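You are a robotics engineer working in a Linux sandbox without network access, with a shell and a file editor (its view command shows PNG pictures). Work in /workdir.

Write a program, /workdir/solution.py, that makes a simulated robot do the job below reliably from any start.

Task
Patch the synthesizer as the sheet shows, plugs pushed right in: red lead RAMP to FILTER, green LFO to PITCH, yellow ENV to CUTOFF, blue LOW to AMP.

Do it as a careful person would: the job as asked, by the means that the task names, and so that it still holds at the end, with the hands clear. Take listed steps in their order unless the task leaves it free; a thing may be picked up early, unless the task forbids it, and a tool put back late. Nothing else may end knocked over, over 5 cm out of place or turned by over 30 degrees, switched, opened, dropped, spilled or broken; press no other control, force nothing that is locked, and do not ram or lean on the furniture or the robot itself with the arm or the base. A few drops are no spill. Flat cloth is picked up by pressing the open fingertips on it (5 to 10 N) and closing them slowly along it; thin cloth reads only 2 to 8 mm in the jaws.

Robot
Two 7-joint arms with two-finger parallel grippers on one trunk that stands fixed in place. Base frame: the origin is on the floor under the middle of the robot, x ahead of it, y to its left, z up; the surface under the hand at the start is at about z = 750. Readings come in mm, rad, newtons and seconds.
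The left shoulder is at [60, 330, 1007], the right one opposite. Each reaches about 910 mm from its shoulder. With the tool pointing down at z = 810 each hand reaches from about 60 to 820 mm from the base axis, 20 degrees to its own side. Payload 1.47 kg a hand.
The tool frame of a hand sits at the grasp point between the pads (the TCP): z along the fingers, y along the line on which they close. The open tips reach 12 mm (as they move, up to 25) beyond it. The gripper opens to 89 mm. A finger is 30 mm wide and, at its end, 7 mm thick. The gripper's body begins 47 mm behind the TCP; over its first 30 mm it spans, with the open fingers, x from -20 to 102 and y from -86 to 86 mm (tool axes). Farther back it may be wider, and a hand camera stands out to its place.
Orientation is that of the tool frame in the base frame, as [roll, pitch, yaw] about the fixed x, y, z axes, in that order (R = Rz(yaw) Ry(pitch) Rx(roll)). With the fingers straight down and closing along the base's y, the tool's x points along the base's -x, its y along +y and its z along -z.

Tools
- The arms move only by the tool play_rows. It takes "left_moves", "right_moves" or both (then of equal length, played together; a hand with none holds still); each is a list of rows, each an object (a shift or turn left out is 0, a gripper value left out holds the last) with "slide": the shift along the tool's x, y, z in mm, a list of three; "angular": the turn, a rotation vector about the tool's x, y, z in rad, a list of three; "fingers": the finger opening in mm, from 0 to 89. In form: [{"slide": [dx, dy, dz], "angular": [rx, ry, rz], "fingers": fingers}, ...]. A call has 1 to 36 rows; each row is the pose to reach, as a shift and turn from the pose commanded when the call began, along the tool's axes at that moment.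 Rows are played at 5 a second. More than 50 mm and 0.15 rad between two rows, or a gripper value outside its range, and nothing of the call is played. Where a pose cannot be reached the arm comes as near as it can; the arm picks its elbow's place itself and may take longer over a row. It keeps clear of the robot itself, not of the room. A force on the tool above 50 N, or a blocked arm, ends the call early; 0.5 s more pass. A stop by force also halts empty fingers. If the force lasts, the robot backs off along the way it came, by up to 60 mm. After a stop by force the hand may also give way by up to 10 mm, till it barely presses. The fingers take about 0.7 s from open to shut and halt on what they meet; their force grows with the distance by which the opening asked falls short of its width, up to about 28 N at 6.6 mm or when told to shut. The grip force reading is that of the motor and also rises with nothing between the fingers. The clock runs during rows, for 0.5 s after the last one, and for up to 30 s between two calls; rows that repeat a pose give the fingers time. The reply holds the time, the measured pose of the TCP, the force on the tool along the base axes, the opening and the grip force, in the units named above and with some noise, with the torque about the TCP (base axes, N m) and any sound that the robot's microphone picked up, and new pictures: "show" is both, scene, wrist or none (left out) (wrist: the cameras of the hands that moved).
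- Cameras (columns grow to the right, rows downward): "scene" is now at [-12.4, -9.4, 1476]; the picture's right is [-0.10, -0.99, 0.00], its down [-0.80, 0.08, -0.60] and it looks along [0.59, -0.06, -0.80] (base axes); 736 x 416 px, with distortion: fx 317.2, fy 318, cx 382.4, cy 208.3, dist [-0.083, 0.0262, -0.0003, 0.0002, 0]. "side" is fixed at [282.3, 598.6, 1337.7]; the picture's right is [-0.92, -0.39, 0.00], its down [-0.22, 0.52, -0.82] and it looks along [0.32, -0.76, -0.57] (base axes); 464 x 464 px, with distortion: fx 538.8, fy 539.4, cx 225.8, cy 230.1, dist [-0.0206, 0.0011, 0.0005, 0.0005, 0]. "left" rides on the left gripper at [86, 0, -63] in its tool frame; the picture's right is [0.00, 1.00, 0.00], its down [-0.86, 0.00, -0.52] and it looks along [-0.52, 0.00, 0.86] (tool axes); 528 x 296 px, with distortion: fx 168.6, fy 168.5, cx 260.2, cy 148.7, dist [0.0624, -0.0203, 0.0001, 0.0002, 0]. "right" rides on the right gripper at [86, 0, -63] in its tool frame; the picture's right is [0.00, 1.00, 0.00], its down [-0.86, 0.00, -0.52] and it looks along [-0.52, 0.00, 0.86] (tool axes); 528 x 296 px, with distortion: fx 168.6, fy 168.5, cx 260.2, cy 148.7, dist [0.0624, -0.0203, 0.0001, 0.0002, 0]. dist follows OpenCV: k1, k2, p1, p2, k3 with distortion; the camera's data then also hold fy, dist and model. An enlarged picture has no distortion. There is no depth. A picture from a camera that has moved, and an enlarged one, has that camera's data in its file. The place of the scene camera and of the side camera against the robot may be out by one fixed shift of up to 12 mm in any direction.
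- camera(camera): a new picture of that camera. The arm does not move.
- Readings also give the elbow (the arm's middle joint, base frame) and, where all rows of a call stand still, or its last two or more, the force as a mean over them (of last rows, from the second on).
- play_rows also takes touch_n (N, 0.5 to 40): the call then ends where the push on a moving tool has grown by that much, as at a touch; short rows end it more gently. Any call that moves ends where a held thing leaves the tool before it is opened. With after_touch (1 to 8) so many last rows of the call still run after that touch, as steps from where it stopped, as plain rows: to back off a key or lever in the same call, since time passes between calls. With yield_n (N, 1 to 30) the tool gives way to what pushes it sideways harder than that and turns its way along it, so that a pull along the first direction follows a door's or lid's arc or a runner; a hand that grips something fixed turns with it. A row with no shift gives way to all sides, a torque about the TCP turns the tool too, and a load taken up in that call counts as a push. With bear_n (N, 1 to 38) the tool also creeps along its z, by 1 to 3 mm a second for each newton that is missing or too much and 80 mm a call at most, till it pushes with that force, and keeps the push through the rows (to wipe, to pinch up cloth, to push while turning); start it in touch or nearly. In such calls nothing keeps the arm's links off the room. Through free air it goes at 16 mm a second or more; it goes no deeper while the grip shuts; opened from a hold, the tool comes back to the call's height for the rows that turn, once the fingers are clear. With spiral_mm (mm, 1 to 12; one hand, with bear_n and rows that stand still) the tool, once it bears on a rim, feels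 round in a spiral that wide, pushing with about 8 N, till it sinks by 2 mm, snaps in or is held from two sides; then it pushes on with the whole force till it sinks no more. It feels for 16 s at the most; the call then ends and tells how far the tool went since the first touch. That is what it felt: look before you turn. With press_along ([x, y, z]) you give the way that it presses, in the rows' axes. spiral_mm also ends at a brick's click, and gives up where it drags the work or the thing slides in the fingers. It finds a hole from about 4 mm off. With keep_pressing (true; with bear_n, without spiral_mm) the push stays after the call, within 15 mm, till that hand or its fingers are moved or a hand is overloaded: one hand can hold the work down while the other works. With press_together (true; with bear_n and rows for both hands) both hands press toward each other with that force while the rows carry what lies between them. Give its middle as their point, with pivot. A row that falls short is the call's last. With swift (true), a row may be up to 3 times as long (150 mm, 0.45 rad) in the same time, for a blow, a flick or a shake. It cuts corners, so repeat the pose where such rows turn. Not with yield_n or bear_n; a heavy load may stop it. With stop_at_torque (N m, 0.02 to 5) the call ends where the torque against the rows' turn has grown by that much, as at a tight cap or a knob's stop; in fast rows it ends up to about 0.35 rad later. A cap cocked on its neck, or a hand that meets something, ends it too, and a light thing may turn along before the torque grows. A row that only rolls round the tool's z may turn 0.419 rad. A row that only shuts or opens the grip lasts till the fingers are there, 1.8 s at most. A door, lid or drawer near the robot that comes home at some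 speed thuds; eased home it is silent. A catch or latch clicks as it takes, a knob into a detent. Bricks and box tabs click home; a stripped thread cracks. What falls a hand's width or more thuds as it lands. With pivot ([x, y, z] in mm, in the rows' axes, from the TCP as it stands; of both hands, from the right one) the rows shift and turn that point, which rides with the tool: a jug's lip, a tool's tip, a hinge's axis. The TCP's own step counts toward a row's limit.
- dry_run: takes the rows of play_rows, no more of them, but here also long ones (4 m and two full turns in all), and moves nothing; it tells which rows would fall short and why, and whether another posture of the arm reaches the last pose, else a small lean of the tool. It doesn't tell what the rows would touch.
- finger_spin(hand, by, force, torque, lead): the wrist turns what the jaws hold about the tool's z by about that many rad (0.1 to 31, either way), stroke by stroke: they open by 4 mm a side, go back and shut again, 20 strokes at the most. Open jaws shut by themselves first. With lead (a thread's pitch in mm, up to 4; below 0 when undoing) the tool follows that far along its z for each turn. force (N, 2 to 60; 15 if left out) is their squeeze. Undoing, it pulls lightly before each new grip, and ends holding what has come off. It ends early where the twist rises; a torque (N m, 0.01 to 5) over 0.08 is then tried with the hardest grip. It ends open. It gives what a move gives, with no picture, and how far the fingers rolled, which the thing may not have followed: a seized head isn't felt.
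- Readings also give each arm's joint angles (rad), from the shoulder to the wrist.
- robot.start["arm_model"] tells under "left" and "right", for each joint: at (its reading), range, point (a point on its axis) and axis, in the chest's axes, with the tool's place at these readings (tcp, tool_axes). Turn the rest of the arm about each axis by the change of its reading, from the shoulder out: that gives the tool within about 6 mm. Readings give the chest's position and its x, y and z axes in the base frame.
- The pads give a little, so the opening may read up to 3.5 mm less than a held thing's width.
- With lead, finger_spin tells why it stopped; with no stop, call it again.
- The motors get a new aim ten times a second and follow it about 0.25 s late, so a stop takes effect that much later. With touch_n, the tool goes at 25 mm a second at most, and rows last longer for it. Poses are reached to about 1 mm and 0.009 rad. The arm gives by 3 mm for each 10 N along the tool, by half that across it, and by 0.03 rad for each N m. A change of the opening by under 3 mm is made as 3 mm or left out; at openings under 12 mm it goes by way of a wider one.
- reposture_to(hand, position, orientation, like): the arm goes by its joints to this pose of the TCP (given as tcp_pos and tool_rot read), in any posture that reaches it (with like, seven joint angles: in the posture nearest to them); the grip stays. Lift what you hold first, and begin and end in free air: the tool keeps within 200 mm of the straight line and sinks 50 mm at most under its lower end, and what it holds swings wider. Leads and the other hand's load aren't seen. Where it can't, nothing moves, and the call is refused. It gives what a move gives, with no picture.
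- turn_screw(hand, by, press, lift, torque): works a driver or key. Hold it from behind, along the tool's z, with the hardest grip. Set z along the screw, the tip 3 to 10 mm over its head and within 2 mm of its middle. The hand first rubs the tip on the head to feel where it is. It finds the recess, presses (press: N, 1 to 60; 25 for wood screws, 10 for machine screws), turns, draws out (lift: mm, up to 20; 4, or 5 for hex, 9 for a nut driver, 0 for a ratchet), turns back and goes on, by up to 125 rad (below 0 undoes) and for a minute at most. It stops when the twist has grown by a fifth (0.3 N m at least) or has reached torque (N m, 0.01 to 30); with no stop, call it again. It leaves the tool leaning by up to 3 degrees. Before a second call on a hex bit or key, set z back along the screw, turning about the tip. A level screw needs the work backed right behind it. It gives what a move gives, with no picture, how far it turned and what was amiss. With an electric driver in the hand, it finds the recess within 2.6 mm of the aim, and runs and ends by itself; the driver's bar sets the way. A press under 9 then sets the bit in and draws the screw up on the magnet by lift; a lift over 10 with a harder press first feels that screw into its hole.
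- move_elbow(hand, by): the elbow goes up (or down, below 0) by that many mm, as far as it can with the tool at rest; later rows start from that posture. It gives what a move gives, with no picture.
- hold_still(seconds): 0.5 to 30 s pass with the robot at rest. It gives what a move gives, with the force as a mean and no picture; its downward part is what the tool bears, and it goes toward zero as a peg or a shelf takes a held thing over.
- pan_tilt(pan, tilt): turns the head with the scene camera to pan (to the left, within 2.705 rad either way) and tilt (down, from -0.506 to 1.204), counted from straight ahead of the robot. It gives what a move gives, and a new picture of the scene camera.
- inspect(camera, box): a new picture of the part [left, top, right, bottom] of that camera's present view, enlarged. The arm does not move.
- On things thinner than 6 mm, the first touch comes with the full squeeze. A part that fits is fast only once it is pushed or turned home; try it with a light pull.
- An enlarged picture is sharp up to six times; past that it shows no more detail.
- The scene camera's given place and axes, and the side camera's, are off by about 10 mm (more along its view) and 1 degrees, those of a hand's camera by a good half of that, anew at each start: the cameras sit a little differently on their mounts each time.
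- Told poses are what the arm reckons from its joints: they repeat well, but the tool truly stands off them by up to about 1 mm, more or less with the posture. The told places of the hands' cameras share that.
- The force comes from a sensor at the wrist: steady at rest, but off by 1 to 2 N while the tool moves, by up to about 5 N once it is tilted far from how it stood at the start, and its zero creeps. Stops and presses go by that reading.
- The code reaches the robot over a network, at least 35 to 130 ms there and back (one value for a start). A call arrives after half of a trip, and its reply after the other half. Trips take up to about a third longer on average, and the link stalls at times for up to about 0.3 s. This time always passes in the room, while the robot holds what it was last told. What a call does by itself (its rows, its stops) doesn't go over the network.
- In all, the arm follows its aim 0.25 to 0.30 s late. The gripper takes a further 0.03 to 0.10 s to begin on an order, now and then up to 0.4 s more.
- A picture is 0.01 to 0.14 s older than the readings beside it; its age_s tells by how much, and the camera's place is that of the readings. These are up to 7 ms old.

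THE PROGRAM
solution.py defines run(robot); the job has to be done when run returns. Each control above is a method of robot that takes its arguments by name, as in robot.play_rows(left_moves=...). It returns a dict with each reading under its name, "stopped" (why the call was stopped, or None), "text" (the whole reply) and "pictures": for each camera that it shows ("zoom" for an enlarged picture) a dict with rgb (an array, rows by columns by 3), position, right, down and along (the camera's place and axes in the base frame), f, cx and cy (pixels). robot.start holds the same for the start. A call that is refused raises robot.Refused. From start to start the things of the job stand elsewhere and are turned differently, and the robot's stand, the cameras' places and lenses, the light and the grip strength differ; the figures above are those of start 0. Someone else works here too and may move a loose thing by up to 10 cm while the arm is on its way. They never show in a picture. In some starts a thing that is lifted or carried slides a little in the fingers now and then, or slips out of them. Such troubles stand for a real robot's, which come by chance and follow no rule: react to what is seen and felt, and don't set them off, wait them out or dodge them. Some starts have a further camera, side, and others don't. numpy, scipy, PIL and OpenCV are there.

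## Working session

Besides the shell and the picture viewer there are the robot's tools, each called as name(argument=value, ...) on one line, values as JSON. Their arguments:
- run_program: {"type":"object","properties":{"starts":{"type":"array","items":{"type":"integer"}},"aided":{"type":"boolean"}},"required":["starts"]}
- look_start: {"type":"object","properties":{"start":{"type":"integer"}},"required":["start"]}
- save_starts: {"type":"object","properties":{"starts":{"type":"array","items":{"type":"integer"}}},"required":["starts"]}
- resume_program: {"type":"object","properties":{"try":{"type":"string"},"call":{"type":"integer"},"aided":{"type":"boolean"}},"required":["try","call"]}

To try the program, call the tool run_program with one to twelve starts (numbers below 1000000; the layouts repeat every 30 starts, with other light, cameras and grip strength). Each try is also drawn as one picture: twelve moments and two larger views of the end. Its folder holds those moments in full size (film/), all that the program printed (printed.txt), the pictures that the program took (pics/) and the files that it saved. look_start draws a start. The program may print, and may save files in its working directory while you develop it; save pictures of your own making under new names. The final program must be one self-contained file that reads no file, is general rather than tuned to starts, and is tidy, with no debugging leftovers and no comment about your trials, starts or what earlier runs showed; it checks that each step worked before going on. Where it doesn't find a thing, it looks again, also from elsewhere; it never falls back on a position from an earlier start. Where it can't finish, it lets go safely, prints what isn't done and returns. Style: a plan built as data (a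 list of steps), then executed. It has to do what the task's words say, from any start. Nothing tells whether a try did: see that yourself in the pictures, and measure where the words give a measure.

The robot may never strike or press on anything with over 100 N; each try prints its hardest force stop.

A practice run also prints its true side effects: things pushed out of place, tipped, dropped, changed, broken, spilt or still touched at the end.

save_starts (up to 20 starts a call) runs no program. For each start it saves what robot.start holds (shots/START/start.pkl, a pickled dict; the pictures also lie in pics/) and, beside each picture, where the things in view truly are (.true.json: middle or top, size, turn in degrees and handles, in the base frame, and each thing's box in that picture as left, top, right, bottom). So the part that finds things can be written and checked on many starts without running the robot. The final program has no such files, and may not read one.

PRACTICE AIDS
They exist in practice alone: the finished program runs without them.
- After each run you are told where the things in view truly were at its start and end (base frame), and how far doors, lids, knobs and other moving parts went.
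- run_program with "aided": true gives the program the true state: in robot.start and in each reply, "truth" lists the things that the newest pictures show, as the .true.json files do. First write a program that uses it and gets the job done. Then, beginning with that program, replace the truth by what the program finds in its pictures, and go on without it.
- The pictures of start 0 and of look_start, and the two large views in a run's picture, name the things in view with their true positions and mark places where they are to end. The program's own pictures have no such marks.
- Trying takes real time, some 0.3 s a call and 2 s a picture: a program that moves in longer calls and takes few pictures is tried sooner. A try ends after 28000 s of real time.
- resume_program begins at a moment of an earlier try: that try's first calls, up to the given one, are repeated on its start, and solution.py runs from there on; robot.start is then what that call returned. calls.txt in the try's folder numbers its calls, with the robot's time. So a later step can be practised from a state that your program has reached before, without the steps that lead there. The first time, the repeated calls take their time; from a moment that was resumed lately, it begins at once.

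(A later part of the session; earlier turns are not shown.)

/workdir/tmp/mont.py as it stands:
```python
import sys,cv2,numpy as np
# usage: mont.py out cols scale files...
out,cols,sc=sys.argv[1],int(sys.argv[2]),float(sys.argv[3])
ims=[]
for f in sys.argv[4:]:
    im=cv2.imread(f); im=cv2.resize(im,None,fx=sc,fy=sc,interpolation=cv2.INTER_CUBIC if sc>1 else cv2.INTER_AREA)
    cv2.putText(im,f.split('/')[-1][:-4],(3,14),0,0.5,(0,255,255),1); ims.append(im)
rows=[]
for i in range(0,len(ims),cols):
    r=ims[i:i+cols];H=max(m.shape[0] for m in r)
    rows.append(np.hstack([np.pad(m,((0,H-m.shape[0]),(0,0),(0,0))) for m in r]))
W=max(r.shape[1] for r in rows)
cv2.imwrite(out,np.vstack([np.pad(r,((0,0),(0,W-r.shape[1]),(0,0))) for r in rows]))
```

View /workdir/tmp/m.png

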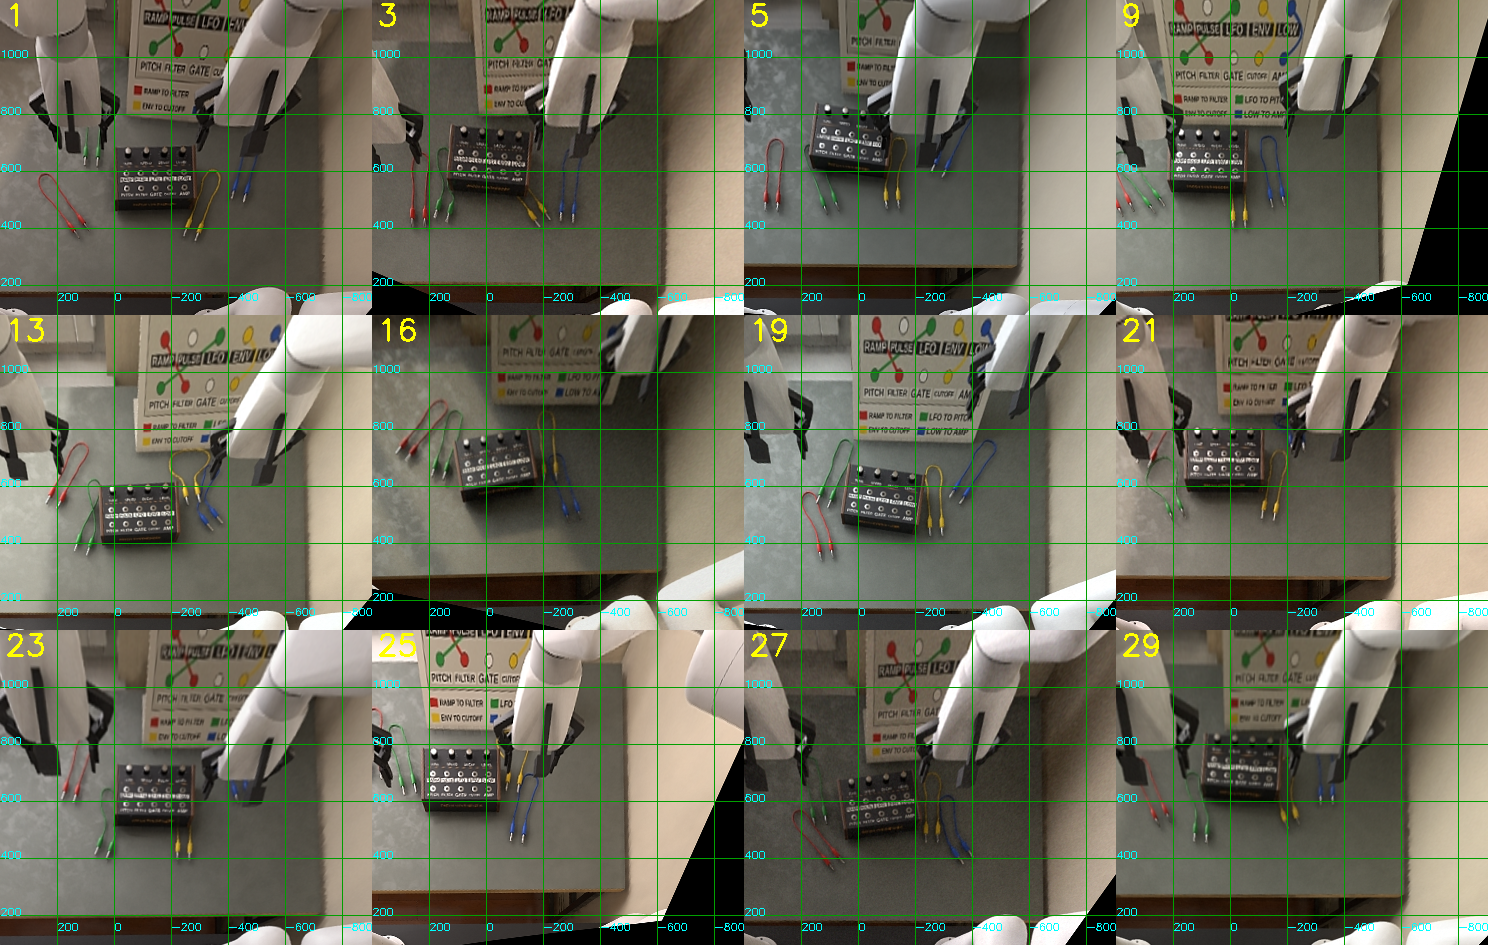

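```bash
cd /workdir; mkdir -p dev; cat > dev/k0.py <<'E'
import numpy as np, pickle, cv2
from scipy.spatial.transform import Rotation as Rot
np.set_printoptions(precision=2,suppress=True,linewidth=200)

def tool_axes(az, tilt):
    az, tilt = np.broadcast_arrays(np.asarray(az, float), np.asarray(tilt, float))
    ca, sa, ct, st = np.cos(az), np.sin(az), np.cos(tilt), np.sin(tilt)
    x = np.stack([ca * ct, sa * ct, st], -1)
    z = np.stack([ca * st, sa * st, -ct], -1)
    return np.stack([x, np.cross(z, x), z], -1)

class Arm:
    def __init__(self, start, hand):
        model = start["arm_model"][hand]
        axes, origin = np.array(start["chest axes"]).T, np.array(start["chest position"])
        self.at, self.range = np.array(model["at"]), np.array(model["range"])
        self.point = np.array(model["point"]) @ axes.T + origin
        axis = np.array(model["axis"]) @ axes.T
        self.axis = axis / np.linalg.norm(axis, axis=1)[:, None]
        self.cross = np.array([np.cross(np.eye(3), a) for a in self.axis])
        self.tcp = axes @ model["tcp"] + origin
        self.tool = Rot.from_matrix(axes @ np.array(model["tool_axes"]).T).as_matrix()

    def forward(self, q):
        q = np.atleast_2d(q) - self.at
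        turn, shift = np.tile(np.eye(3), (len(q), 1, 1)), np.zeros((len(q), 3))
        points, axes = np.empty((len(q), 7, 3)), np.empty((len(q), 7, 3))
        for i, k in enumerate(self.cross):
            points[:, i], axes[:, i] = turn @ self.point[i] + shift, turn @ self.axis[i]
            a = q[:, i, None, None]
            turn = turn @ (np.eye(3) + np.sin(a) * k + (1 - np.cos(a)) * (k @ k))
            shift = points[:, i] - turn @ self.point[i]
        return turn @ self.tcp + shift, turn @ self.tool, points, axes

    def solve(self, pos, rot, seed, rounds=30):
        q = np.array(np.atleast_2d(seed), float)
        low, high = self.range[:, 0] + 0.08, self.range[:, 1] - 0.08
        for k in range(rounds + 1):
            p, r, points, axes = self.forward(q)
            err = np.hstack([(pos - p) / 300, Rot.from_matrix(rot @ r.transpose(0, 2, 1)).as_rotvec()])
            ok = np.abs(err).max(1) < 2e-3
            if k == rounds or (k > 3 and ok.all()):
                return q, ok
            jac = np.concatenate([np.cross(axes, p[:, None] - points) / 300, axes], 2)
            push = 0.3 * (np.maximum(low + 0.35 - q, 0) - np.maximum(q - high + 0.35, 0)) * (k < rounds - 5)
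            rest = err - np.einsum("nij,ni->nj", jac, push)
            gram = jac.transpose(0, 2, 1) @ jac + 1e-4 * np.eye(6)
            step = push + (jac @ np.linalg.solve(gram, rest[..., None]))[..., 0]
            step /= np.maximum(1, np.abs(step).max(1, keepdims=True) / 0.4)
            q = np.clip(q + step, low, high)
E
cat > tmp/t.py <<'E'
import sys;sys.path.insert(0,'dev')
from k0 import *
import time
st=pickle.load(open('shots/0/start.pkl','rb'))
rng=np.random.default_rng(0)
for h,ps in (('left',([500,-50,835],[500,160,835],[690,-50,835],[690,110,835])),('right',([470,-230,835],[500,30,835],[690,-170,835],[690,30,835]))):
  A=Arm(st,h)
  for p in ps:
    for az in (-75,-45,-15,15,45,75):
        seeds=rng.uniform(A.range[:,0],A.range[:,1],(300,7)); seeds[:,0]=rng.uniform(-1,2,300);seeds[:,1]=rng.uniform(-.5,1.2,300);seeds[:,2]=rng.uniform(-1,1,300)
        t=time.time()
        q,ok=A.solve(np.array(p),tool_axes(np.radians(az),np.radians(75)),seeds)
        q=q[ok];P=A.forward(q)[2] if len(q) else None
        out=''
        if len(q):
          mar=np.minimum(q-A.range[:,0],A.range[:,1]-q).min(1)
          for br in (1,-1):
            m=(q[:,5]*br>0)&(P[:,4,2]>830)&(P[:,3,2]>1000)&(np.abs(q[:,2])<2)
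            if m.any():
                i=np.where(m)[0][np.argmax(np.minimum(mar[m],.5)+P[m,3,2]/1000)];out+=f'  {q[i]} m{mar[i]:.2f} e{P[i,3].astype(int)} w{P[i,4].astype(int)}'
        print(h[0],p,az,out)
print(time.time()-t)
E
python3 tmp/t.py
```

```text
l [500, -50, 835] -75   [ 1.21  0.64 -0.79  2.27  2.31  1.35 -2.55] m0.50 e[ 166  152 1220] w[401 153 959]  [-0.49  1.22  0.86  2.16 -1.16 -0.56 -0.35] m0.84 e[ 331  430 1075] w[408 191 830]
l [500, -50, 835] -45   [ 0.08  0.96  0.63  2.35 -0.14 -1.26 -0.53] m0.40 e[ 321  277 1138] w[292 103 835]
l [500, -50, 835] -15   [ 0.08  0.62  0.83  2.33 -2.5   1.26  2.55] m0.50 e[ 255  275 1224] w[296  48 960]  [ 1.73  1.06 -0.73  2.28  0.79 -0.84  0.48] m0.82 e[  51   52 1114] w[262  50 833]
l [500, -50, 835] 15   [ 0.67  0.67  0.47  2.   -1.8   1.45  2.56] m0.50 e[ 216  175 1207] w[274 -66 960]  [ 1.31  1.12 -0.19  1.5   1.73 -1.16 -0.57] m0.50 e[ 142   55 1089] w[ 264 -155  837]
l [500, -50, 835] 45   [ 1.15  0.91 -0.05  1.45 -1.12  1.58  2.41] m0.65 e[ 169   89 1143] w[ 305 -172  953]
l [500, -50, 835] 75 
l [500, 160, 835] -75   [ 1.87 -1.   -1.91  2.42  1.02  0.47 -2.55] m0.51 e[ 182  559 1151] w[401 363 959]  [-0.89  1.12  0.71  2.03 -2.08 -0.76  0.39] m0.90 e[ 263  525 1099] w[461 415 830]
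l [500, 160, 835] -45   [-1.81 -0.53  1.99  2.72  2.53  1.42 -2.63] m0.42 e[ 145  179 1248] w[317 290 962]  [-0.67  0.91  0.58  2.63 -0.8  -1.13 -0.55] m0.52 e[ 280  467 1151] w[291 312 836]
l [500, 160, 835] -15   [ 1.63  0.39 -1.07  2.72 -2.89  1.   -2.85] m0.16 e[  97  191 1267] w[282 195 969]  [ 1.44  1.2  -0.9   2.71  0.26 -1.41  0.99] m0.25 e[ 137   52 1081] w[275 285 858]
l [500, 160, 835] 15   [-0.37  0.57  1.09  2.62 -2.23  1.56  2.65] m0.40 e[ 243  350 1240] w[277 137 963]  [ 1.72  1.05 -0.73  2.49  1.26 -0.74  0.41] m0.67 e[  53   53 1117] w[244 123 831]
l [500, 160, 835] 45   [ 1.66  0.7  -0.86  2.25 -1.06  0.95  2.56] m0.50 e[  80  113 1209] w[313  32 960]  [ 1.31  1.07 -0.46  1.77  2.12 -1.09 -0.51] m0.57 e[ 154   66 1107] w[345 -46 834]
l [500, 160, 835] 75   [ 1.    0.76 -0.22  1.75 -0.86  1.59  2.54] m0.52 e[ 197  134 1183] w[400 -43 959]  [ 1.05  1.45 -0.65  0.91  2.69 -1.58 -0.96] m0.08 e[ 234   89 1000] w[495 -97 857]
l [690, -50, 835] -75   [ 0.35  0.89 -0.03  1.5   1.85  1.   -2.39] m0.67 e[ 305  242 1150] w[581 152 952]
l [690, -50, 835] -45   [ 0.71  0.78 -0.26  1.71  2.68  0.73 -2.68] m0.37 e[ 252  183 1180] w[509  81 964]  [ 0.51  1.07 -0.17  1.63 -0.48 -0.96  0.35] m0.70 e[ 310  201 1101] w[526 150 830]
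l [690, -50, 835] -15   [ 0.36  0.78  0.3   1.71 -2.62  0.77  2.62] m0.43 e[ 281  230 1178] w[486  43 962]  [ 0.62  1.08  0.15  1.6   0.56 -0.96 -0.36] m0.70 e[ 285  159 1099] w[435  -9 830]
l [690, -50, 835] 15   [ 0.75  0.91  0.03  1.47 -1.8   1.03  2.36] m0.69 e[ 252  150 1145] w[459 -56 951]
l [690, -50, 835] 45 
l [690, -50, 835] 75 
l [690, 110, 835] -75   [ 0.05  0.81 -0.03  1.65  1.64  1.2  -2.43] m0.63 e[ 307  318 1170] w[584 312 954]
l [690, 110, 835] -45   [ 0.64  0.68 -0.5   1.99  2.44  1.05 -2.55] m0.50 e[ 252  218 1204] w[503 237 959]  [ 0.2   1.01 -0.19  1.78 -0.79 -1.14  0.38] m0.51 e[ 331  284 1120] w[528 311 830]
l [690, 110, 835] -15   [ 0.06  0.97  0.41  2.01  0.13 -1.13 -0.38] m0.52 e[ 327  293 1132] w[434 149 830]
l [690, 110, 835] 15   [ 0.21  0.69  0.37  1.93 -2.22  1.1   2.53] m0.52 e[ 275  264 1201] w[464  94 959]  [ 0.7   1.06 -0.02  1.62  1.11 -1.05 -0.41] m0.60 e[ 276  150 1104] w[450  14 831]
l [690, 110, 835] 45   [ 0.68  0.9  -0.02  1.5  -1.46  1.29  2.36] m0.69 e[ 263  166 1149] w[493 -10 951]
l [690, 110, 835] 75 
r [470, -230, 835] -75   [ 1.25  0.65 -0.54  2.07 -0.8   1.36  2.55] m0.51 e[ 152 -135 1211] w[371 -26 959]  [ 1.19  1.24 -0.66  1.47  2.64 -1.3  -0.81] m0.36 e[ 197  -72 1061] w[457  27 847]
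r [470, -230, 835] -45   [-1.15 -0.89  1.93  2.52 -0.93  0.62  2.53] m0.52 e[   6  -91 1176] w[ 281 -103  959]  [ 1.71  1.24 -0.89  2.05  2.52 -0.69 -0.68] m0.53 e[  60  -39 1071] w[324 -16 841]
r [470, -230, 835] -15   [-1.01 -1.12  1.81  2.63 -2.24  0.29 -2.57] m0.48 e[ -39  -74 1123] w[ 266 -133  960]  [ 1.26  0.84 -0.41  2.71  1.03 -1.19  0.48] m0.45 e[ 156  -97 1165] w[ 213 -198  833]
r [470, -230, 835] 15   [ 1.72 -0.65 -1.83  2.9   2.94  1.05  2.52] m0.12 e[ 137 -507 1232] w[ 266 -330  958]
r [470, -230, 835] 45   [ 1.15  0.5  -1.25  2.81  2.28  1.56 -2.71] m0.34 e[ 168 -208 1255] w[ 291 -363  965]  [-0.69  0.81  0.32  2.67 -1.1  -1.22 -0.39] m0.44 e[ 260 -475 1171] w[ 267 -390  830]
r [470, -230, 835] 75   [ 1.62 -0.94 -1.93  2.5   0.8   0.62 -2.45] m0.61 e[ 122 -573 1165] w[ 365 -433  955]  [-0.97  1.03  0.59  2.06 -2.15 -0.92  0.38] m0.74 e[ 239 -539 1119] w[ 431 -485  830]
r [500, 30, 835] -75 
r [500, 30, 835] -45   [ 1.12  0.86 -0.03  1.55 -1.15  1.56  2.45] m0.61 e[ 173 -100 1157] w[307 153 955]
r [500, 30, 835] -15   [ 0.45  0.7   0.68  2.07 -1.9   1.56  2.56] m0.50 e[ 243 -203 1203] w[274  46 960]  [ 1.32  1.07 -0.2   1.62  1.69 -1.14 -0.49] m0.52 e[ 140  -59 1102] w[262 130 833]
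r [500, 30, 835] 15   [-0.02  0.62  0.89  2.39 -2.55  1.27  2.56] m0.50 e[ 256 -292 1226] w[296 -68 960]  [ 1.61  0.98 -0.63  2.32  0.76 -0.95  0.42] m0.71 e[  81  -61 1133] w[260 -66 831]
r [500, 30, 835] 45   [-0.01  0.45  0.62  2.39  2.95  0.89  2.95] m0.10 e[ 226 -301 1251] w[ 355 -135  971]  [-0.11  1.05  0.78  2.4  -0.18 -1.25 -0.7 ] m0.41 e[ 335 -323 1120] w[ 286 -114  842]
r [500, 30, 835] 75   [ 1.19  0.63 -0.81  2.3   2.27  1.39 -2.56] m0.49 e[ 169 -156 1222] w[ 402 -173  960]  [-0.61  1.27  0.9   2.19 -1.23 -0.49 -0.37] m0.79 e[ 321 -460 1061] w[ 406 -210  830]
r [690, -170, 835] -75   [ 0.66  1.24 -0.11  0.88 -1.07  1.69  2.18] m0.82 e[ 295 -153 1052] w[570  33 940]
r [690, -170, 835] -45   [ 0.59  0.8  -0.02  1.67 -1.56  1.23  2.44] m0.62 e[ 265 -193 1173] w[497 -46 954]
r [690, -170, 835] -15   [-0.06  0.67  0.54  2.04 -2.37  1.13  2.54] m0.51 e[ 278 -316 1208] w[ 464 -153  959]  [ 0.44  0.99  0.16  1.81  0.89 -1.17 -0.36] m0.49 e[ 304 -205 1123] w[448 -77 830]
r [690, -170, 835] 15   [ 0.63  0.96 -0.47  2.09 -0.02 -1.15  0.4 ] m0.50 e[ 290 -192 1135] w[ 449 -265  831]
r [690, -170, 835] 45   [ 0.52  0.67 -0.51  2.03  2.33  1.13 -2.54] m0.51 e[ 260 -243 1208] w[ 502 -296  959]  [ 0.04  1.   -0.15  1.78 -0.93 -1.17  0.38] m0.49 e[ 335 -326 1120] w[ 528 -371  830]
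r [690, -170, 835] 75   [-0.08  0.81 -0.    1.64  1.54  1.26 -2.43] m0.63 e[ 308 -350 1170] w[ 583 -373  954]
r [690, 30, 835] -75 
r [690, 30, 835] -45   [ 0.87  1.31 -0.07  0.76 -1.25  1.47  2.06] m0.74 e[ 254 -105 1030] w[480 144 933]
r [690, 30, 835] -15   [ 0.73  0.87  0.02  1.54 -1.83  1.01  2.4 ] m0.65 e[ 251 -157 1155] w[460  38 953]
r [690, 30, 835] 15   [ 0.32  0.76  0.3   1.76 -2.67  0.77  2.66] m0.39 e[ 280 -239 1185] w[485 -61 963]  [ 0.54  1.06  0.2   1.67  0.5  -0.99 -0.37] m0.66 e[ 294 -176 1105] w[434 -10 830]
r [690, 30, 835] 45   [ 0.72  0.76 -0.31  1.76  2.66  0.78 -2.65] m0.40 e[ 249 -185 1185] w[ 508 -100  963]  [ 0.51  1.07 -0.24  1.66 -0.51 -1.01  0.4 ] m0.65 e[ 310 -202 1104] w[ 529 -172  831]
r [690, 30, 835] 75   [ 0.31  0.87 -0.02  1.53  1.83  1.02 -2.4 ] m0.66 e[ 306 -252 1154] w[ 582 -172  952]
0.05179095268249512
```

```bash
cd /workdir; cat > dev/e1.py <<'E'
LEAN=np.radians(15)
class Bot:
    def __init__(s,robot):
        s.r=robot; s.now=robot.start; s.arm={h:Arm(robot.start,h) for h in ('left','right')}
    def pose(s,h): return np.array(s.now[h+'_tcp_pos'],float), Rot.from_euler('xyz',s.now[h+'_tool_rot']).as_matrix()
    def q(s,h): return np.array(s.now[h+'_joint angles'])
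    def tell(s,h,w=''):
        n=s.now; print(w,n['time'],n[h+'_tcp_pos'],'F',n[h+'_wrist_force'],'T',n[h+'_wrist_torque'],'op',n[h+'_opening'],n[h+'_grasp_force'],n['stopped'],{k:v for k,v in n.items() if not any(x in k for x in ('left_','right_','chest','head','truth','pictures','text','time','stopped','joints allow'))})
    def joints(s,h,q):
        p,R,_,_=s.arm[h].forward(q)
        s.now=s.r.reposture_to(hand=h,position=list(p[0]),orientation=list(Rot.from_matrix(R[0]).as_euler('xyz')),like=list(q))
        print('   joints',s.now['time'],np.abs(s.q(h)-q).max().round(3),s.now['stopped'])
    def move(s,h,p=None,R=None,f=None,step=30,hold=2,**kw):
        p0,R0=s.pose(h); p=p0 if p is None else p; R=R0 if R is None else R
        d=R0.T@(np.array(p)-p0); w=Rot.from_matrix(R0.T@R).as_rotvec()
        n=int(max(np.linalg.norm(d)/step,np.linalg.norm(w)/0.12))+1
        rows=[dict(slide=list(d*(i+1)/n),angular=list(w*(i+1)/n)) for i in range(n)]
        if f is not None:
            for r in rows: r['fingers']=f
        rows+= [rows[-1]]*hold
        s.now=s.r.play_rows(**{h+'_moves':rows},**kw)
def grip_point(e):
    u=-16*np.cos(e)-24.5*np.sin(e)-6; w=16*np.sin(e)+24.5*np.cos(e)-6
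    return np.array([u*np.cos(e)+w*np.sin(e),0,-u*np.sin(e)+w*np.cos(e)])
def plan(bot,h,sh,psi,jack,az,e=LEAN):
    A=bot.arm[h]; g=grip_point(e); rng=np.random.default_rng(0)
    R=tool_axes(az,np.pi/2-e); top=jack+[0,0,70]
    seeds=rng.uniform([-.3,0,-1,1,-3,.4,-3],[1.5,1,1,2.8,3,1.8,3],(120,7))
    q,ok=A.solve(top-R@g,R,seeds); q=q[ok&(q[:,5]>.3)]
    best=None
    d0=(psi-az+np.pi)%(2*np.pi)-np.pi
    for d in (d0,d0-2*np.pi*np.sign(d0)):
        qs=[q];good=np.ones(len(q),bool)
        for t in np.linspace(0,1,25)[1:]:
            R=tool_axes(az+d*t,np.pi/2*(1-t)-e); p=top+(sh+[0,0,90]-top)*t+[0,0,60*np.sin(np.pi*t)]
            qq,ok=A.solve(p-R@g,R,qs[-1],12); good&=ok&(np.abs(qq-qs[-1]).max(1)<.6); qs.append(qq)
        qs=np.array(qs)[::-1]
        cost=np.abs(np.diff(qs,axis=0)).sum((0,2))+2*np.abs(qs[:,:,2]).max(0)+1e3*~good
        i=cost.argmin()
        if best is None or cost[i]<best[0]: best=cost[i],qs[:,i]
    print('plan',best[0],best[1][0],best[1][-1])
    return best[1] if best[0]<1e3 else None
def run(robot):
    bot=Bot(robot)
    def truth():
        r=robot.camera(camera='scene'); return r['truth']
    home={h:bot.arm[h].solve(np.array([330,s*330,1050.]),tool_axes(0,0),[0,0,0,2,0,1.3,0])[0][0] for h,s in (('left',1),('right',-1))}
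    for h in home: bot.joints(h,home[h])
    T=truth(); sy=[t for t in T if t['name']=='patch synthesizer'][0]
    yaw=np.radians(sy['yaw']+90); Rz=Rot.from_euler('z',yaw).as_matrix()
    def jack(row,col): return np.array([*sy['centre'][:2],806])+Rz@[1-46*row,88-44*col,0]
    for c,h,j,az in STEPS:
        J=jack(*j); T=truth()
        ps=[t for t in T if t['name']==c+' plug']; print(ps)
        t=[t for t in ps if t['tilt']>30][0]
        psi=np.radians(t['yaw']-90); u=np.array([np.cos(psi),np.sin(psi),0]); sh=np.array(t['centre'])-6.5*u
        qs=plan(bot,h,sh,psi,J,np.radians(az)+yaw)
        if qs is None: return
        g=grip_point(LEAN); R=tool_axes(psi,-LEAN)
        bot.joints(h,bot.arm[h].solve(sh+[0,0,200]-R@g,R,qs[0])[0][0])
        bot.move(h,sh+[0,0,50]-R@g,R,28); robot.camera(camera=h)
        bot.move(h,sh+[0,0,-4]-R@g,R,step=10,touch_n=4); bot.tell(h,'down'); print('   short by',bot.pose(h)[0]-(sh-R@g))
        bot.move(h,bot.pose(h)[0]+[0,0,1.5]); bot.tell(h,'up')
        bot.move(h,f=0,hold=4); bot.tell(h,'shut')
        bot.move(h,sh+[0,0,90]-R@g,R,step=10,touch_n=8); bot.tell(h,'lift')
        for q in qs[4::4]: bot.joints(h,q); bot.tell(h)
        R=tool_axes(np.radians(az)+yaw,np.pi/2-LEAN)
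        bot.move(h,J+[0,0,38]-R@g,R); bot.tell(h,'above')
        robot.camera(camera=h); r=robot.inspect(camera='scene',box=[280,130,500,280]); print([t for t in r['truth'] if t['name']==c+' plug'],J)
        bot.move(h,J+[0,0,-3]-R@g,R,step=2,touch_n=4); bot.tell(h,'touch'); print('   height',(bot.pose(h)[0]+R@g-J))
        bot.now=robot.play_rows(**{h+'_moves':[{}]*5},bear_n=25,spiral_mm=5,press_along=list(R.T@[0,0,-1.])); bot.tell(h,'spiral'); print('   height',(bot.pose(h)[0]+R@g-J))
        robot.camera(camera=h)
        bot.move(h,f=26,hold=4); bot.tell(h,'open')
        p=bot.pose(h)[0]
        bot.move(h,p-R[:,2]*40+[0,0,5]); bot.move(h,p-R[:,2]*80+[0,0,120]); bot.tell(h,'away')
        bot.joints(h,home[h])
        robot.inspect(camera='scene',box=[260,130,500,280])
    print(truth())
STEPS=[('red','left',(0,0),-60),('red','left',(1,1),-45)]
E
cat dev/k0.py dev/e1.py > solution.py
```

```text
(no output)
```

run_program(starts=[0], aided=true)

```text
start 0: the program ran to its end; ended at 50 s after 29 calls; force stops 0; side effects: none; picture: runs/005_start0/film.png
truly, at the start (base frame, mm): red patch lead middle [630.0, 198.0, 753.0]; red plug middle [500.0, 211.0, 757.0], turned 94.0 degrees; red plug middle [502.0, 170.0, 757.0], turned 94.0 degrees; green patch lead middle [491.0, 71.0, 753.0]; green plug middle [379.0, 50.0, 757.0], turned 89.0 degrees; green plug middle [378.0, 8.0, 757.0], turned 89.0 degrees; yellow patch lead middle [658.0, -267.0, 753.0]; yellow plug middle [530.0, -249.0, 757.0], turned 90.0 degrees; yellow plug middle [530.0, -291.0, 757.0], turned 90.0 degrees; blue patch lead middle [694.0, -401.0, 753.0]; blue plug middle [571.0, -355.0, 757.0], turned 78.0 degrees; blue plug middle [562.0, -396.0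, 757.0], turned 79.0 degrees; synthesizer level knob middle [581.0, -176.0, 814.0], turned to 135.0 degrees (shut 0.0, open 270.0); synthesizer decay knob middle [581.0, -120.0, 814.0], turned to 135.0 degrees (shut 0.0, open 270.0); synthesizer tune knob middle [580.0, -8.0, 814.0], turned to 135.0 degrees (shut 0.0, open 270.0); patch synthesizer middle [525.0, -92.0, 779.0], turned -90.0 degrees
truly, at the end (base frame, mm): red patch lead middle [583.0, 13.0, 830.0]; red plug middle [524.0, -2.0, 813.0], turned 31.0 degrees; red plug middle [494.0, 133.0, 761.0], turned -171.0 degrees; green patch lead middle [491.0, 71.0, 753.0]; green plug middle [379.0, 50.0, 757.0], turned 89.0 degrees; green plug middle [378.0, 8.0, 757.0], turned 89.0 degrees; yellow patch lead middle [658.0, -267.0, 753.0]; yellow plug middle [530.0, -249.0, 757.0], turned 90.0 degrees; yellow plug middle [530.0, -291.0, 757.0], turned 90.0 degrees; blue patch lead middle [694.0, -401.0, 753.0]; blue plug middle [571.0, -355.0, 757.0], turned 78.0 degrees; blue plug middle [562.0, -396.0, 757.0], turned 79.0 degrees; synthesizer level knob middle [581.0, -176.0, 814.0], turned to 135.0 degrees (shut 0.0, open 270.0); synthesizer decay knob middle [581.0, -120.0, 814.0], turned to 135.0 degrees (shut 0.0, open 270.0); patch synthesizer middle [525.0, -92.0, 779.0], turned -90.0 degrees; synthesizer speed knob middle [581.0, -64.0, 814.0], turned to 135.0 degrees (shut 0.0, open 270.0)
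truly, parts that move: synthesizer level knob turns from 0 (shut) to 270 (open) degrees: 135 at the start, 135 to 135 on the way, 135 at the end; synthesizer decay knob turns from 0 (shut) to 270 (open) degrees: 135 at the start, 135 to 135 on the way, 135 at the end; synthesizer tune knob turns from 0 (shut) to 270 (open) degrees: 135 at the start, 135 to 135 on the way, 135 at the end; synthesizer speed knob turns from 0 (shut) to 270 (open) degrees: 135 at the start, 135 to 135 on the way, 135 at the end
.01, 0.02, 0.01] op 27.7 0.1 None {}
shut 18.1 [521.8, 212.6, 779.1] F [0.2, 0.0, 0.0] T [0.01, 0.01, 0.01] op 13.9 27.8 None {}
lift 22.7 [521.5, 212.5, 869.1] F [0.0, 0.1, -0.4] T [-0.01, 0.0, 0.02] op 13.9 27.6 None {}
   joints 23.8 0.014 None
 23.8 [520.0, 171.6, 910.7] F [0.4, -0.1, 0.0] T [0.01, 0.05, 0.0] op 13.9 27.8 None {}
   joints 24.9 0.01 None
 24.9 [516.8, 134.3, 941.2] F [0.1, 0.0, -0.3] T [0.01, 0.04, -0.02] op 13.9 28.1 None {}
   joints 26.1 0.01 None
 26.1 [513.0, 101.1, 956.5] F [0.1, 0.2, -0.4] T [0.0, 0.03, -0.04] op 13.9 27.8 None {}
   joints 28.4 0.04 None
 28.4 [511.0, 70.9, 953.1] F [0.3, 0.2, -0.1] T [0.02, 0.07, -0.06] op 13.9 27.8 None {}
   joints 30.4 0.026 None
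 30.4 [511.6, 42.5, 933.8] F [0.0, 0.4, -0.2] T [0.01, 0.04, -0.08] op 13.9 28.0 None {}
   joints 31.9 0.021 None
 31.9 [515.3, 15.5, 904.4] F [0.0, 0.3, -0.3] T [0.01, 0.02, -0.07] op 13.9 28.1 None {}
above 33.3 [514.7, 14.1, 870.8] F [0.1, 0.2, -0.2] T [0.04, 0.03, -0.05] op 13.9 28.0 None {}
[{'name': 'red plug', 'centre': [525.0, -5.0, 849.0], 'size': [14.0, 14.0, 73.0], 'yaw': 28.0, 'tilt': 1, 'foot_top_z': [812.0, 886.0]}, {'name': 'red plug', 'centre': [490.0, 140.0, 759.0], 'size': [14.0, 14.0, 73.0], 'yaw': -159.0, 'tilt': 79, 'foot_top_z': [743.0, 776.0]}] [526.  -4. 806.]
touch 35.4 [514.6, 14.5, 863.0] F [0.1, 0.2, -0.2] T [0.02, 0.03, -0.07] op 13.9 27.4 stopped in row 7 (left hand): the force on the tool changed by as much as was asked; the commanded pose now lies on the row's line, as far along as the tool got {}
   height [-0.5  -0.38 29.2 ]
spiral 40.3 [513.7, 17.5, 829.4] F [0.0, 0.4, 0.3] T [-0.01, -0.02, -0.07] op 13.9 27.7 stopped in row 5 (left hand): it sank and bears again, or is held from two sides; the commanded pose is now the measured one {'the left tool went since the first touch': [-1.5, 3.6, -33.0], 'heard': 'snap'}
   height [-1.4   2.62 -4.4 ]
open 42.2 [513.7, 17.5, 829.4] F [0.1, 0.0, 0.0] T [0.03, 0.03, -0.07] op 25.7 0.1 None {}
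away 45.6 [475.2, 84.7, 970.5] F [0.1, 0.3, -0.1] T [0.02, 0.02, -0.09] op 25.7 0.0 None {}
   joints 49.4 0.003 None
[{'name': 'red plug', 'centre': [524.0, -2.0, 813.0], 'size': [14.0, 14.0, 73.0], 'yaw': 31.0, 'tilt': 0, 'foot_top_z': [776.0, 849.0]}, {'name': 'red plug', 'centre': [494.0, 133.0, 761.0], 'size': [14.0, 14.0, 73.0], 'yaw': -171.0, 'tilt': 76, 'foot_top_z': [743.0, 779.0]}]
plan 1017.6139036850584 [-2.94 -0.42  2.97  1.67  2.97 -1.   -1.3 ] [-0.86 -1.13  1.7   2.54  2.97  0.94 -1.92]
```

```bash
cd /workdir; head -12 runs/005_start0/printed.txt | cut -c1-400; cd runs/005_start0/pics; ls; python3 ../../../tmp/mont.py ../../../tmp/m.png 2 1.1 $(ls *.png | grep -v '^000' | grep -v scene) ../film/08*.png
```

```text
   joints 3.6 0.014 None
   joints 7.5 0.012 None
[{'name': 'red plug', 'centre': [500.0, 211.0, 757.0], 'size': [14.0, 14.0, 73.0], 'yaw': 94.0, 'tilt': 90, 'foot_top_z': [750.0, 764.0]}, {'name': 'red plug', 'centre': [502.0, 170.0, 757.0], 'size': [14.0, 14.0, 73.0], 'yaw': 94.0, 'tilt': 90, 'foot_top_z': [750.0, 764.0]}]
plan 10.968470162340182 [0.06 0.33 0.18 1.89 0.02 1.18 0.29] [ 0.52  0.18 -0.11  2.42  2.32  0.91 -2.72]
   joints 9.9 0.008 None
down 15.1 [521.8, 212.6, 778.0] F [-0.2, -0.1, 0.4] T [0.02, -0.01, 0.02] op 27.7 0.0 stopped in row 7 (left hand): the force on the tool changed by as much as was asked; the commanded pose now lies on the row's line, as far along as the tool got {}
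   short by [ 0.56  0.11 -0.81]
up 16.3 [521.8, 212.6, 779.1] F [0.1, -0.1, 0.0] T [0.01, 0.02, 0.01] op 27.7 0.1 None {}
shut 18.1 [521.8, 212.6, 779.1] F [0.2, 0.0, 0.0] T [0.01, 0.01, 0.01] op 13.9 27.8 None {}
lift 22.7 [521.5, 212.5, 869.1] F [0.0, 0.1, -0.4] T [-0.01, 0.0, 0.02] op 13.9 27.6 None {}
   joints 23.8 0.014 None
 23.8 [520.0, 171.6, 910.7] F [0.4, -0.1, 0.0] T [0.01, 0.05, 0.0] op 13.9 27.8 None {}
000_left.json
000_left.png
000_right.json
000_right.png
000_scene.json
000_scene.png
000_side.json
000_side.png
004_scene.json
004_scene.png
005_scene.json
005_scene.png
008_left.json
008_left.png
023_left.json
023_left.png
024_zoom.json
024_zoom.png
029_left.json
029_left.png
035_zoom.json
035_zoom.png
036_scene.json
036_scene.png
```

View /workdir/tmp/m.png

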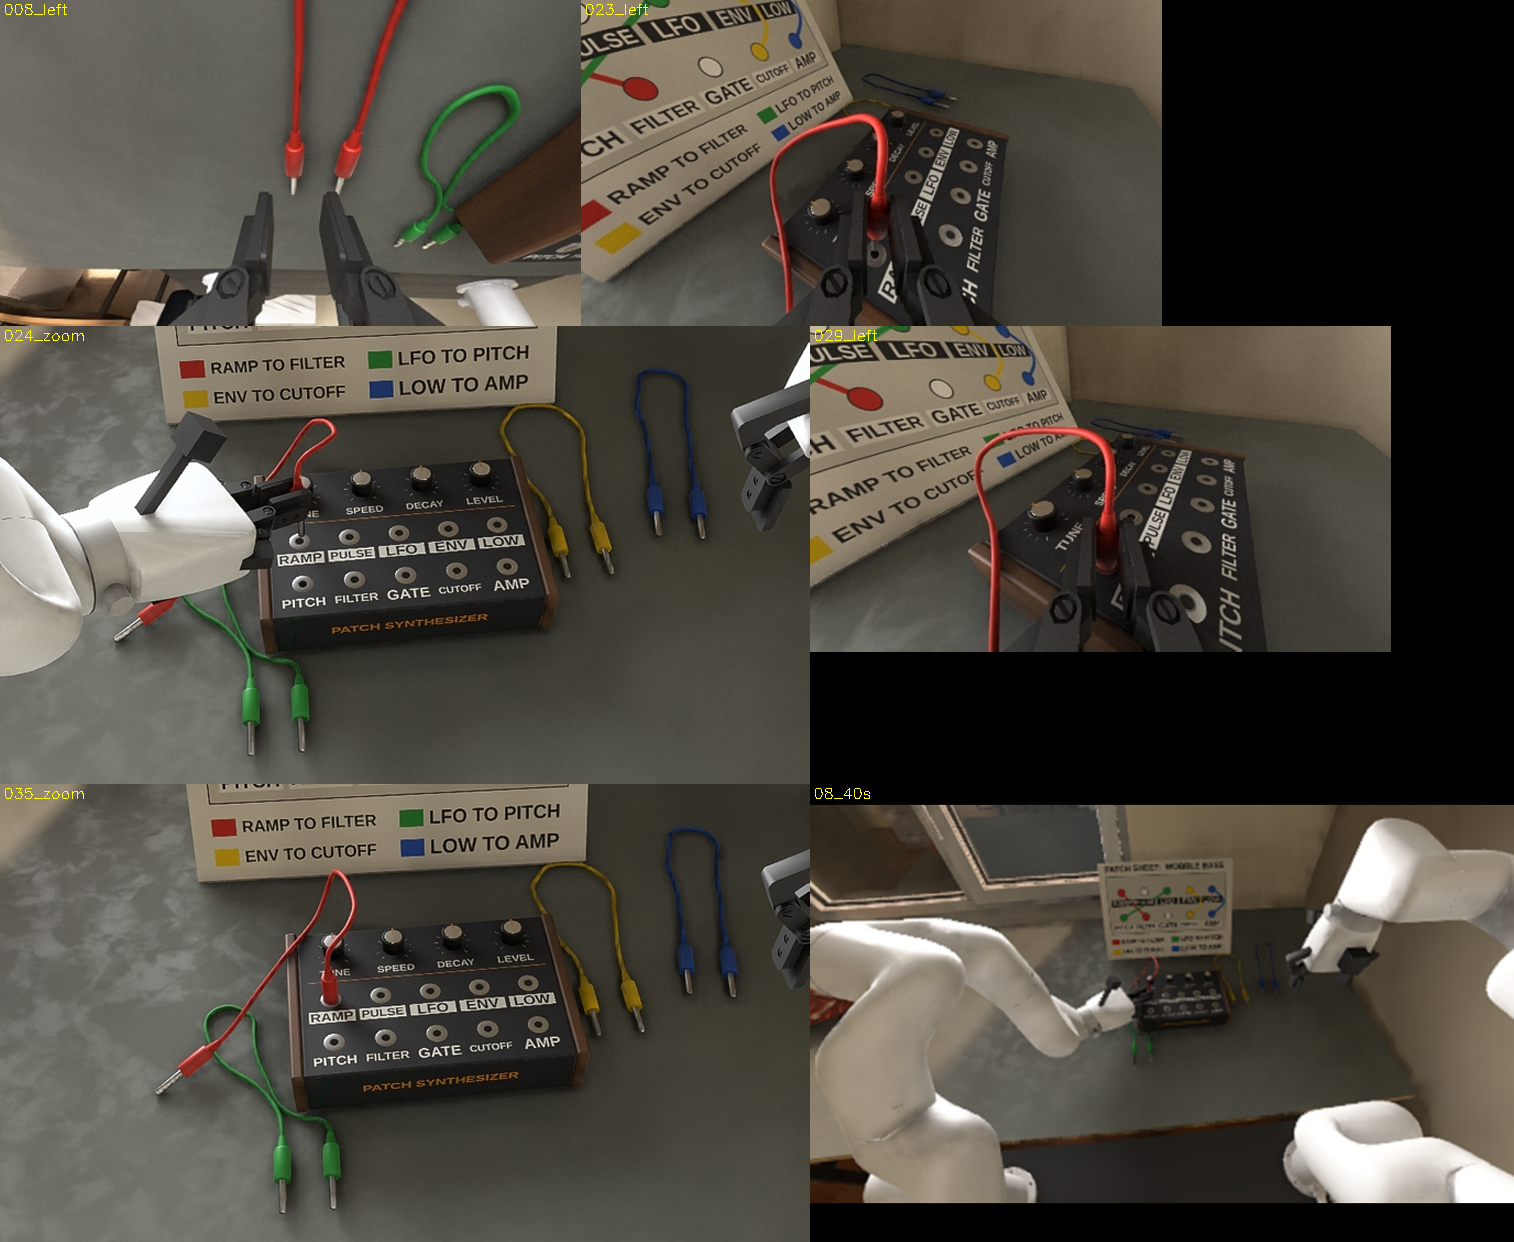

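```bash
cd /workdir; python3 - <<'E'
s=open('dev/e1.py').read()
s=s[:s.index('def run(robot)')]
open('dev/b0.py','w').write(s)
E
cat > dev/e2.py <<'E'
import time
def run(robot):
    t0=time.time(); print('clock',t0)
    bot=Bot(robot)
    T=robot.start['truth']
    g=[t for t in T if t['name']=='green plug'][0]['centre']
    c,h=('green','left') if g[1]<60 else ('yellow','right')
    t=sorted([t for t in T if t['name']==c+' plug'],key=lambda t:t['centre'][1])[0 if h=='left' else 1]
    psi=np.radians(t['yaw']-90); u=np.array([np.cos(psi),np.sin(psi),0]); sh=np.array(t['centre'])-6.5*u
    g=grip_point(0); R=tool_axes(psi,0)
    if h=='left': bot.move('right',np.array([350,-400,1050.]))
    else: bot.move('left',np.array([350,400,1050.]))
    bot.joints(h,bot.arm[h].solve(sh+[0,0,150]-R@g,R,[0.5,0,0,2,0,1.3,0])[0][0])
    print('clock',time.time()-t0,bot.now['time'])
    robot.camera(camera=h)
    print('clock',time.time()-t0,bot.now['time'])
    bot.move(h,sh-R@g,R,28); bot.tell(h,'down')
    bot.move(h,f=0,hold=2); bot.tell(h,'shut')
    p=sh-R@g+[0,0,10]
    print('clock',time.time()-t0,bot.now['time'])
    for k in range(1,6):
        bot.move(h,p-u*25*k+[0,0,10*k],R,step=5,touch_n=10); bot.tell(h,'pull')
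        if bot.now['stopped']: break
    print('clock',time.time()-t0,bot.now['time'])
    robot.inspect(camera='scene',box=[230,130,530,300])
    if not bot.now['stopped']:
        bot.move(h,bot.pose(h)[0]+[0,0,220],R,step=5*3,touch_n=10); bot.tell(h,'lift')
    robot.inspect(camera='scene',box=[230,130,530,300])
    print('clock',time.time()-t0,bot.now['time'])
E
cat dev/k0.py dev/b0.py dev/e2.py > solution.py
```

```text
(no output)
```

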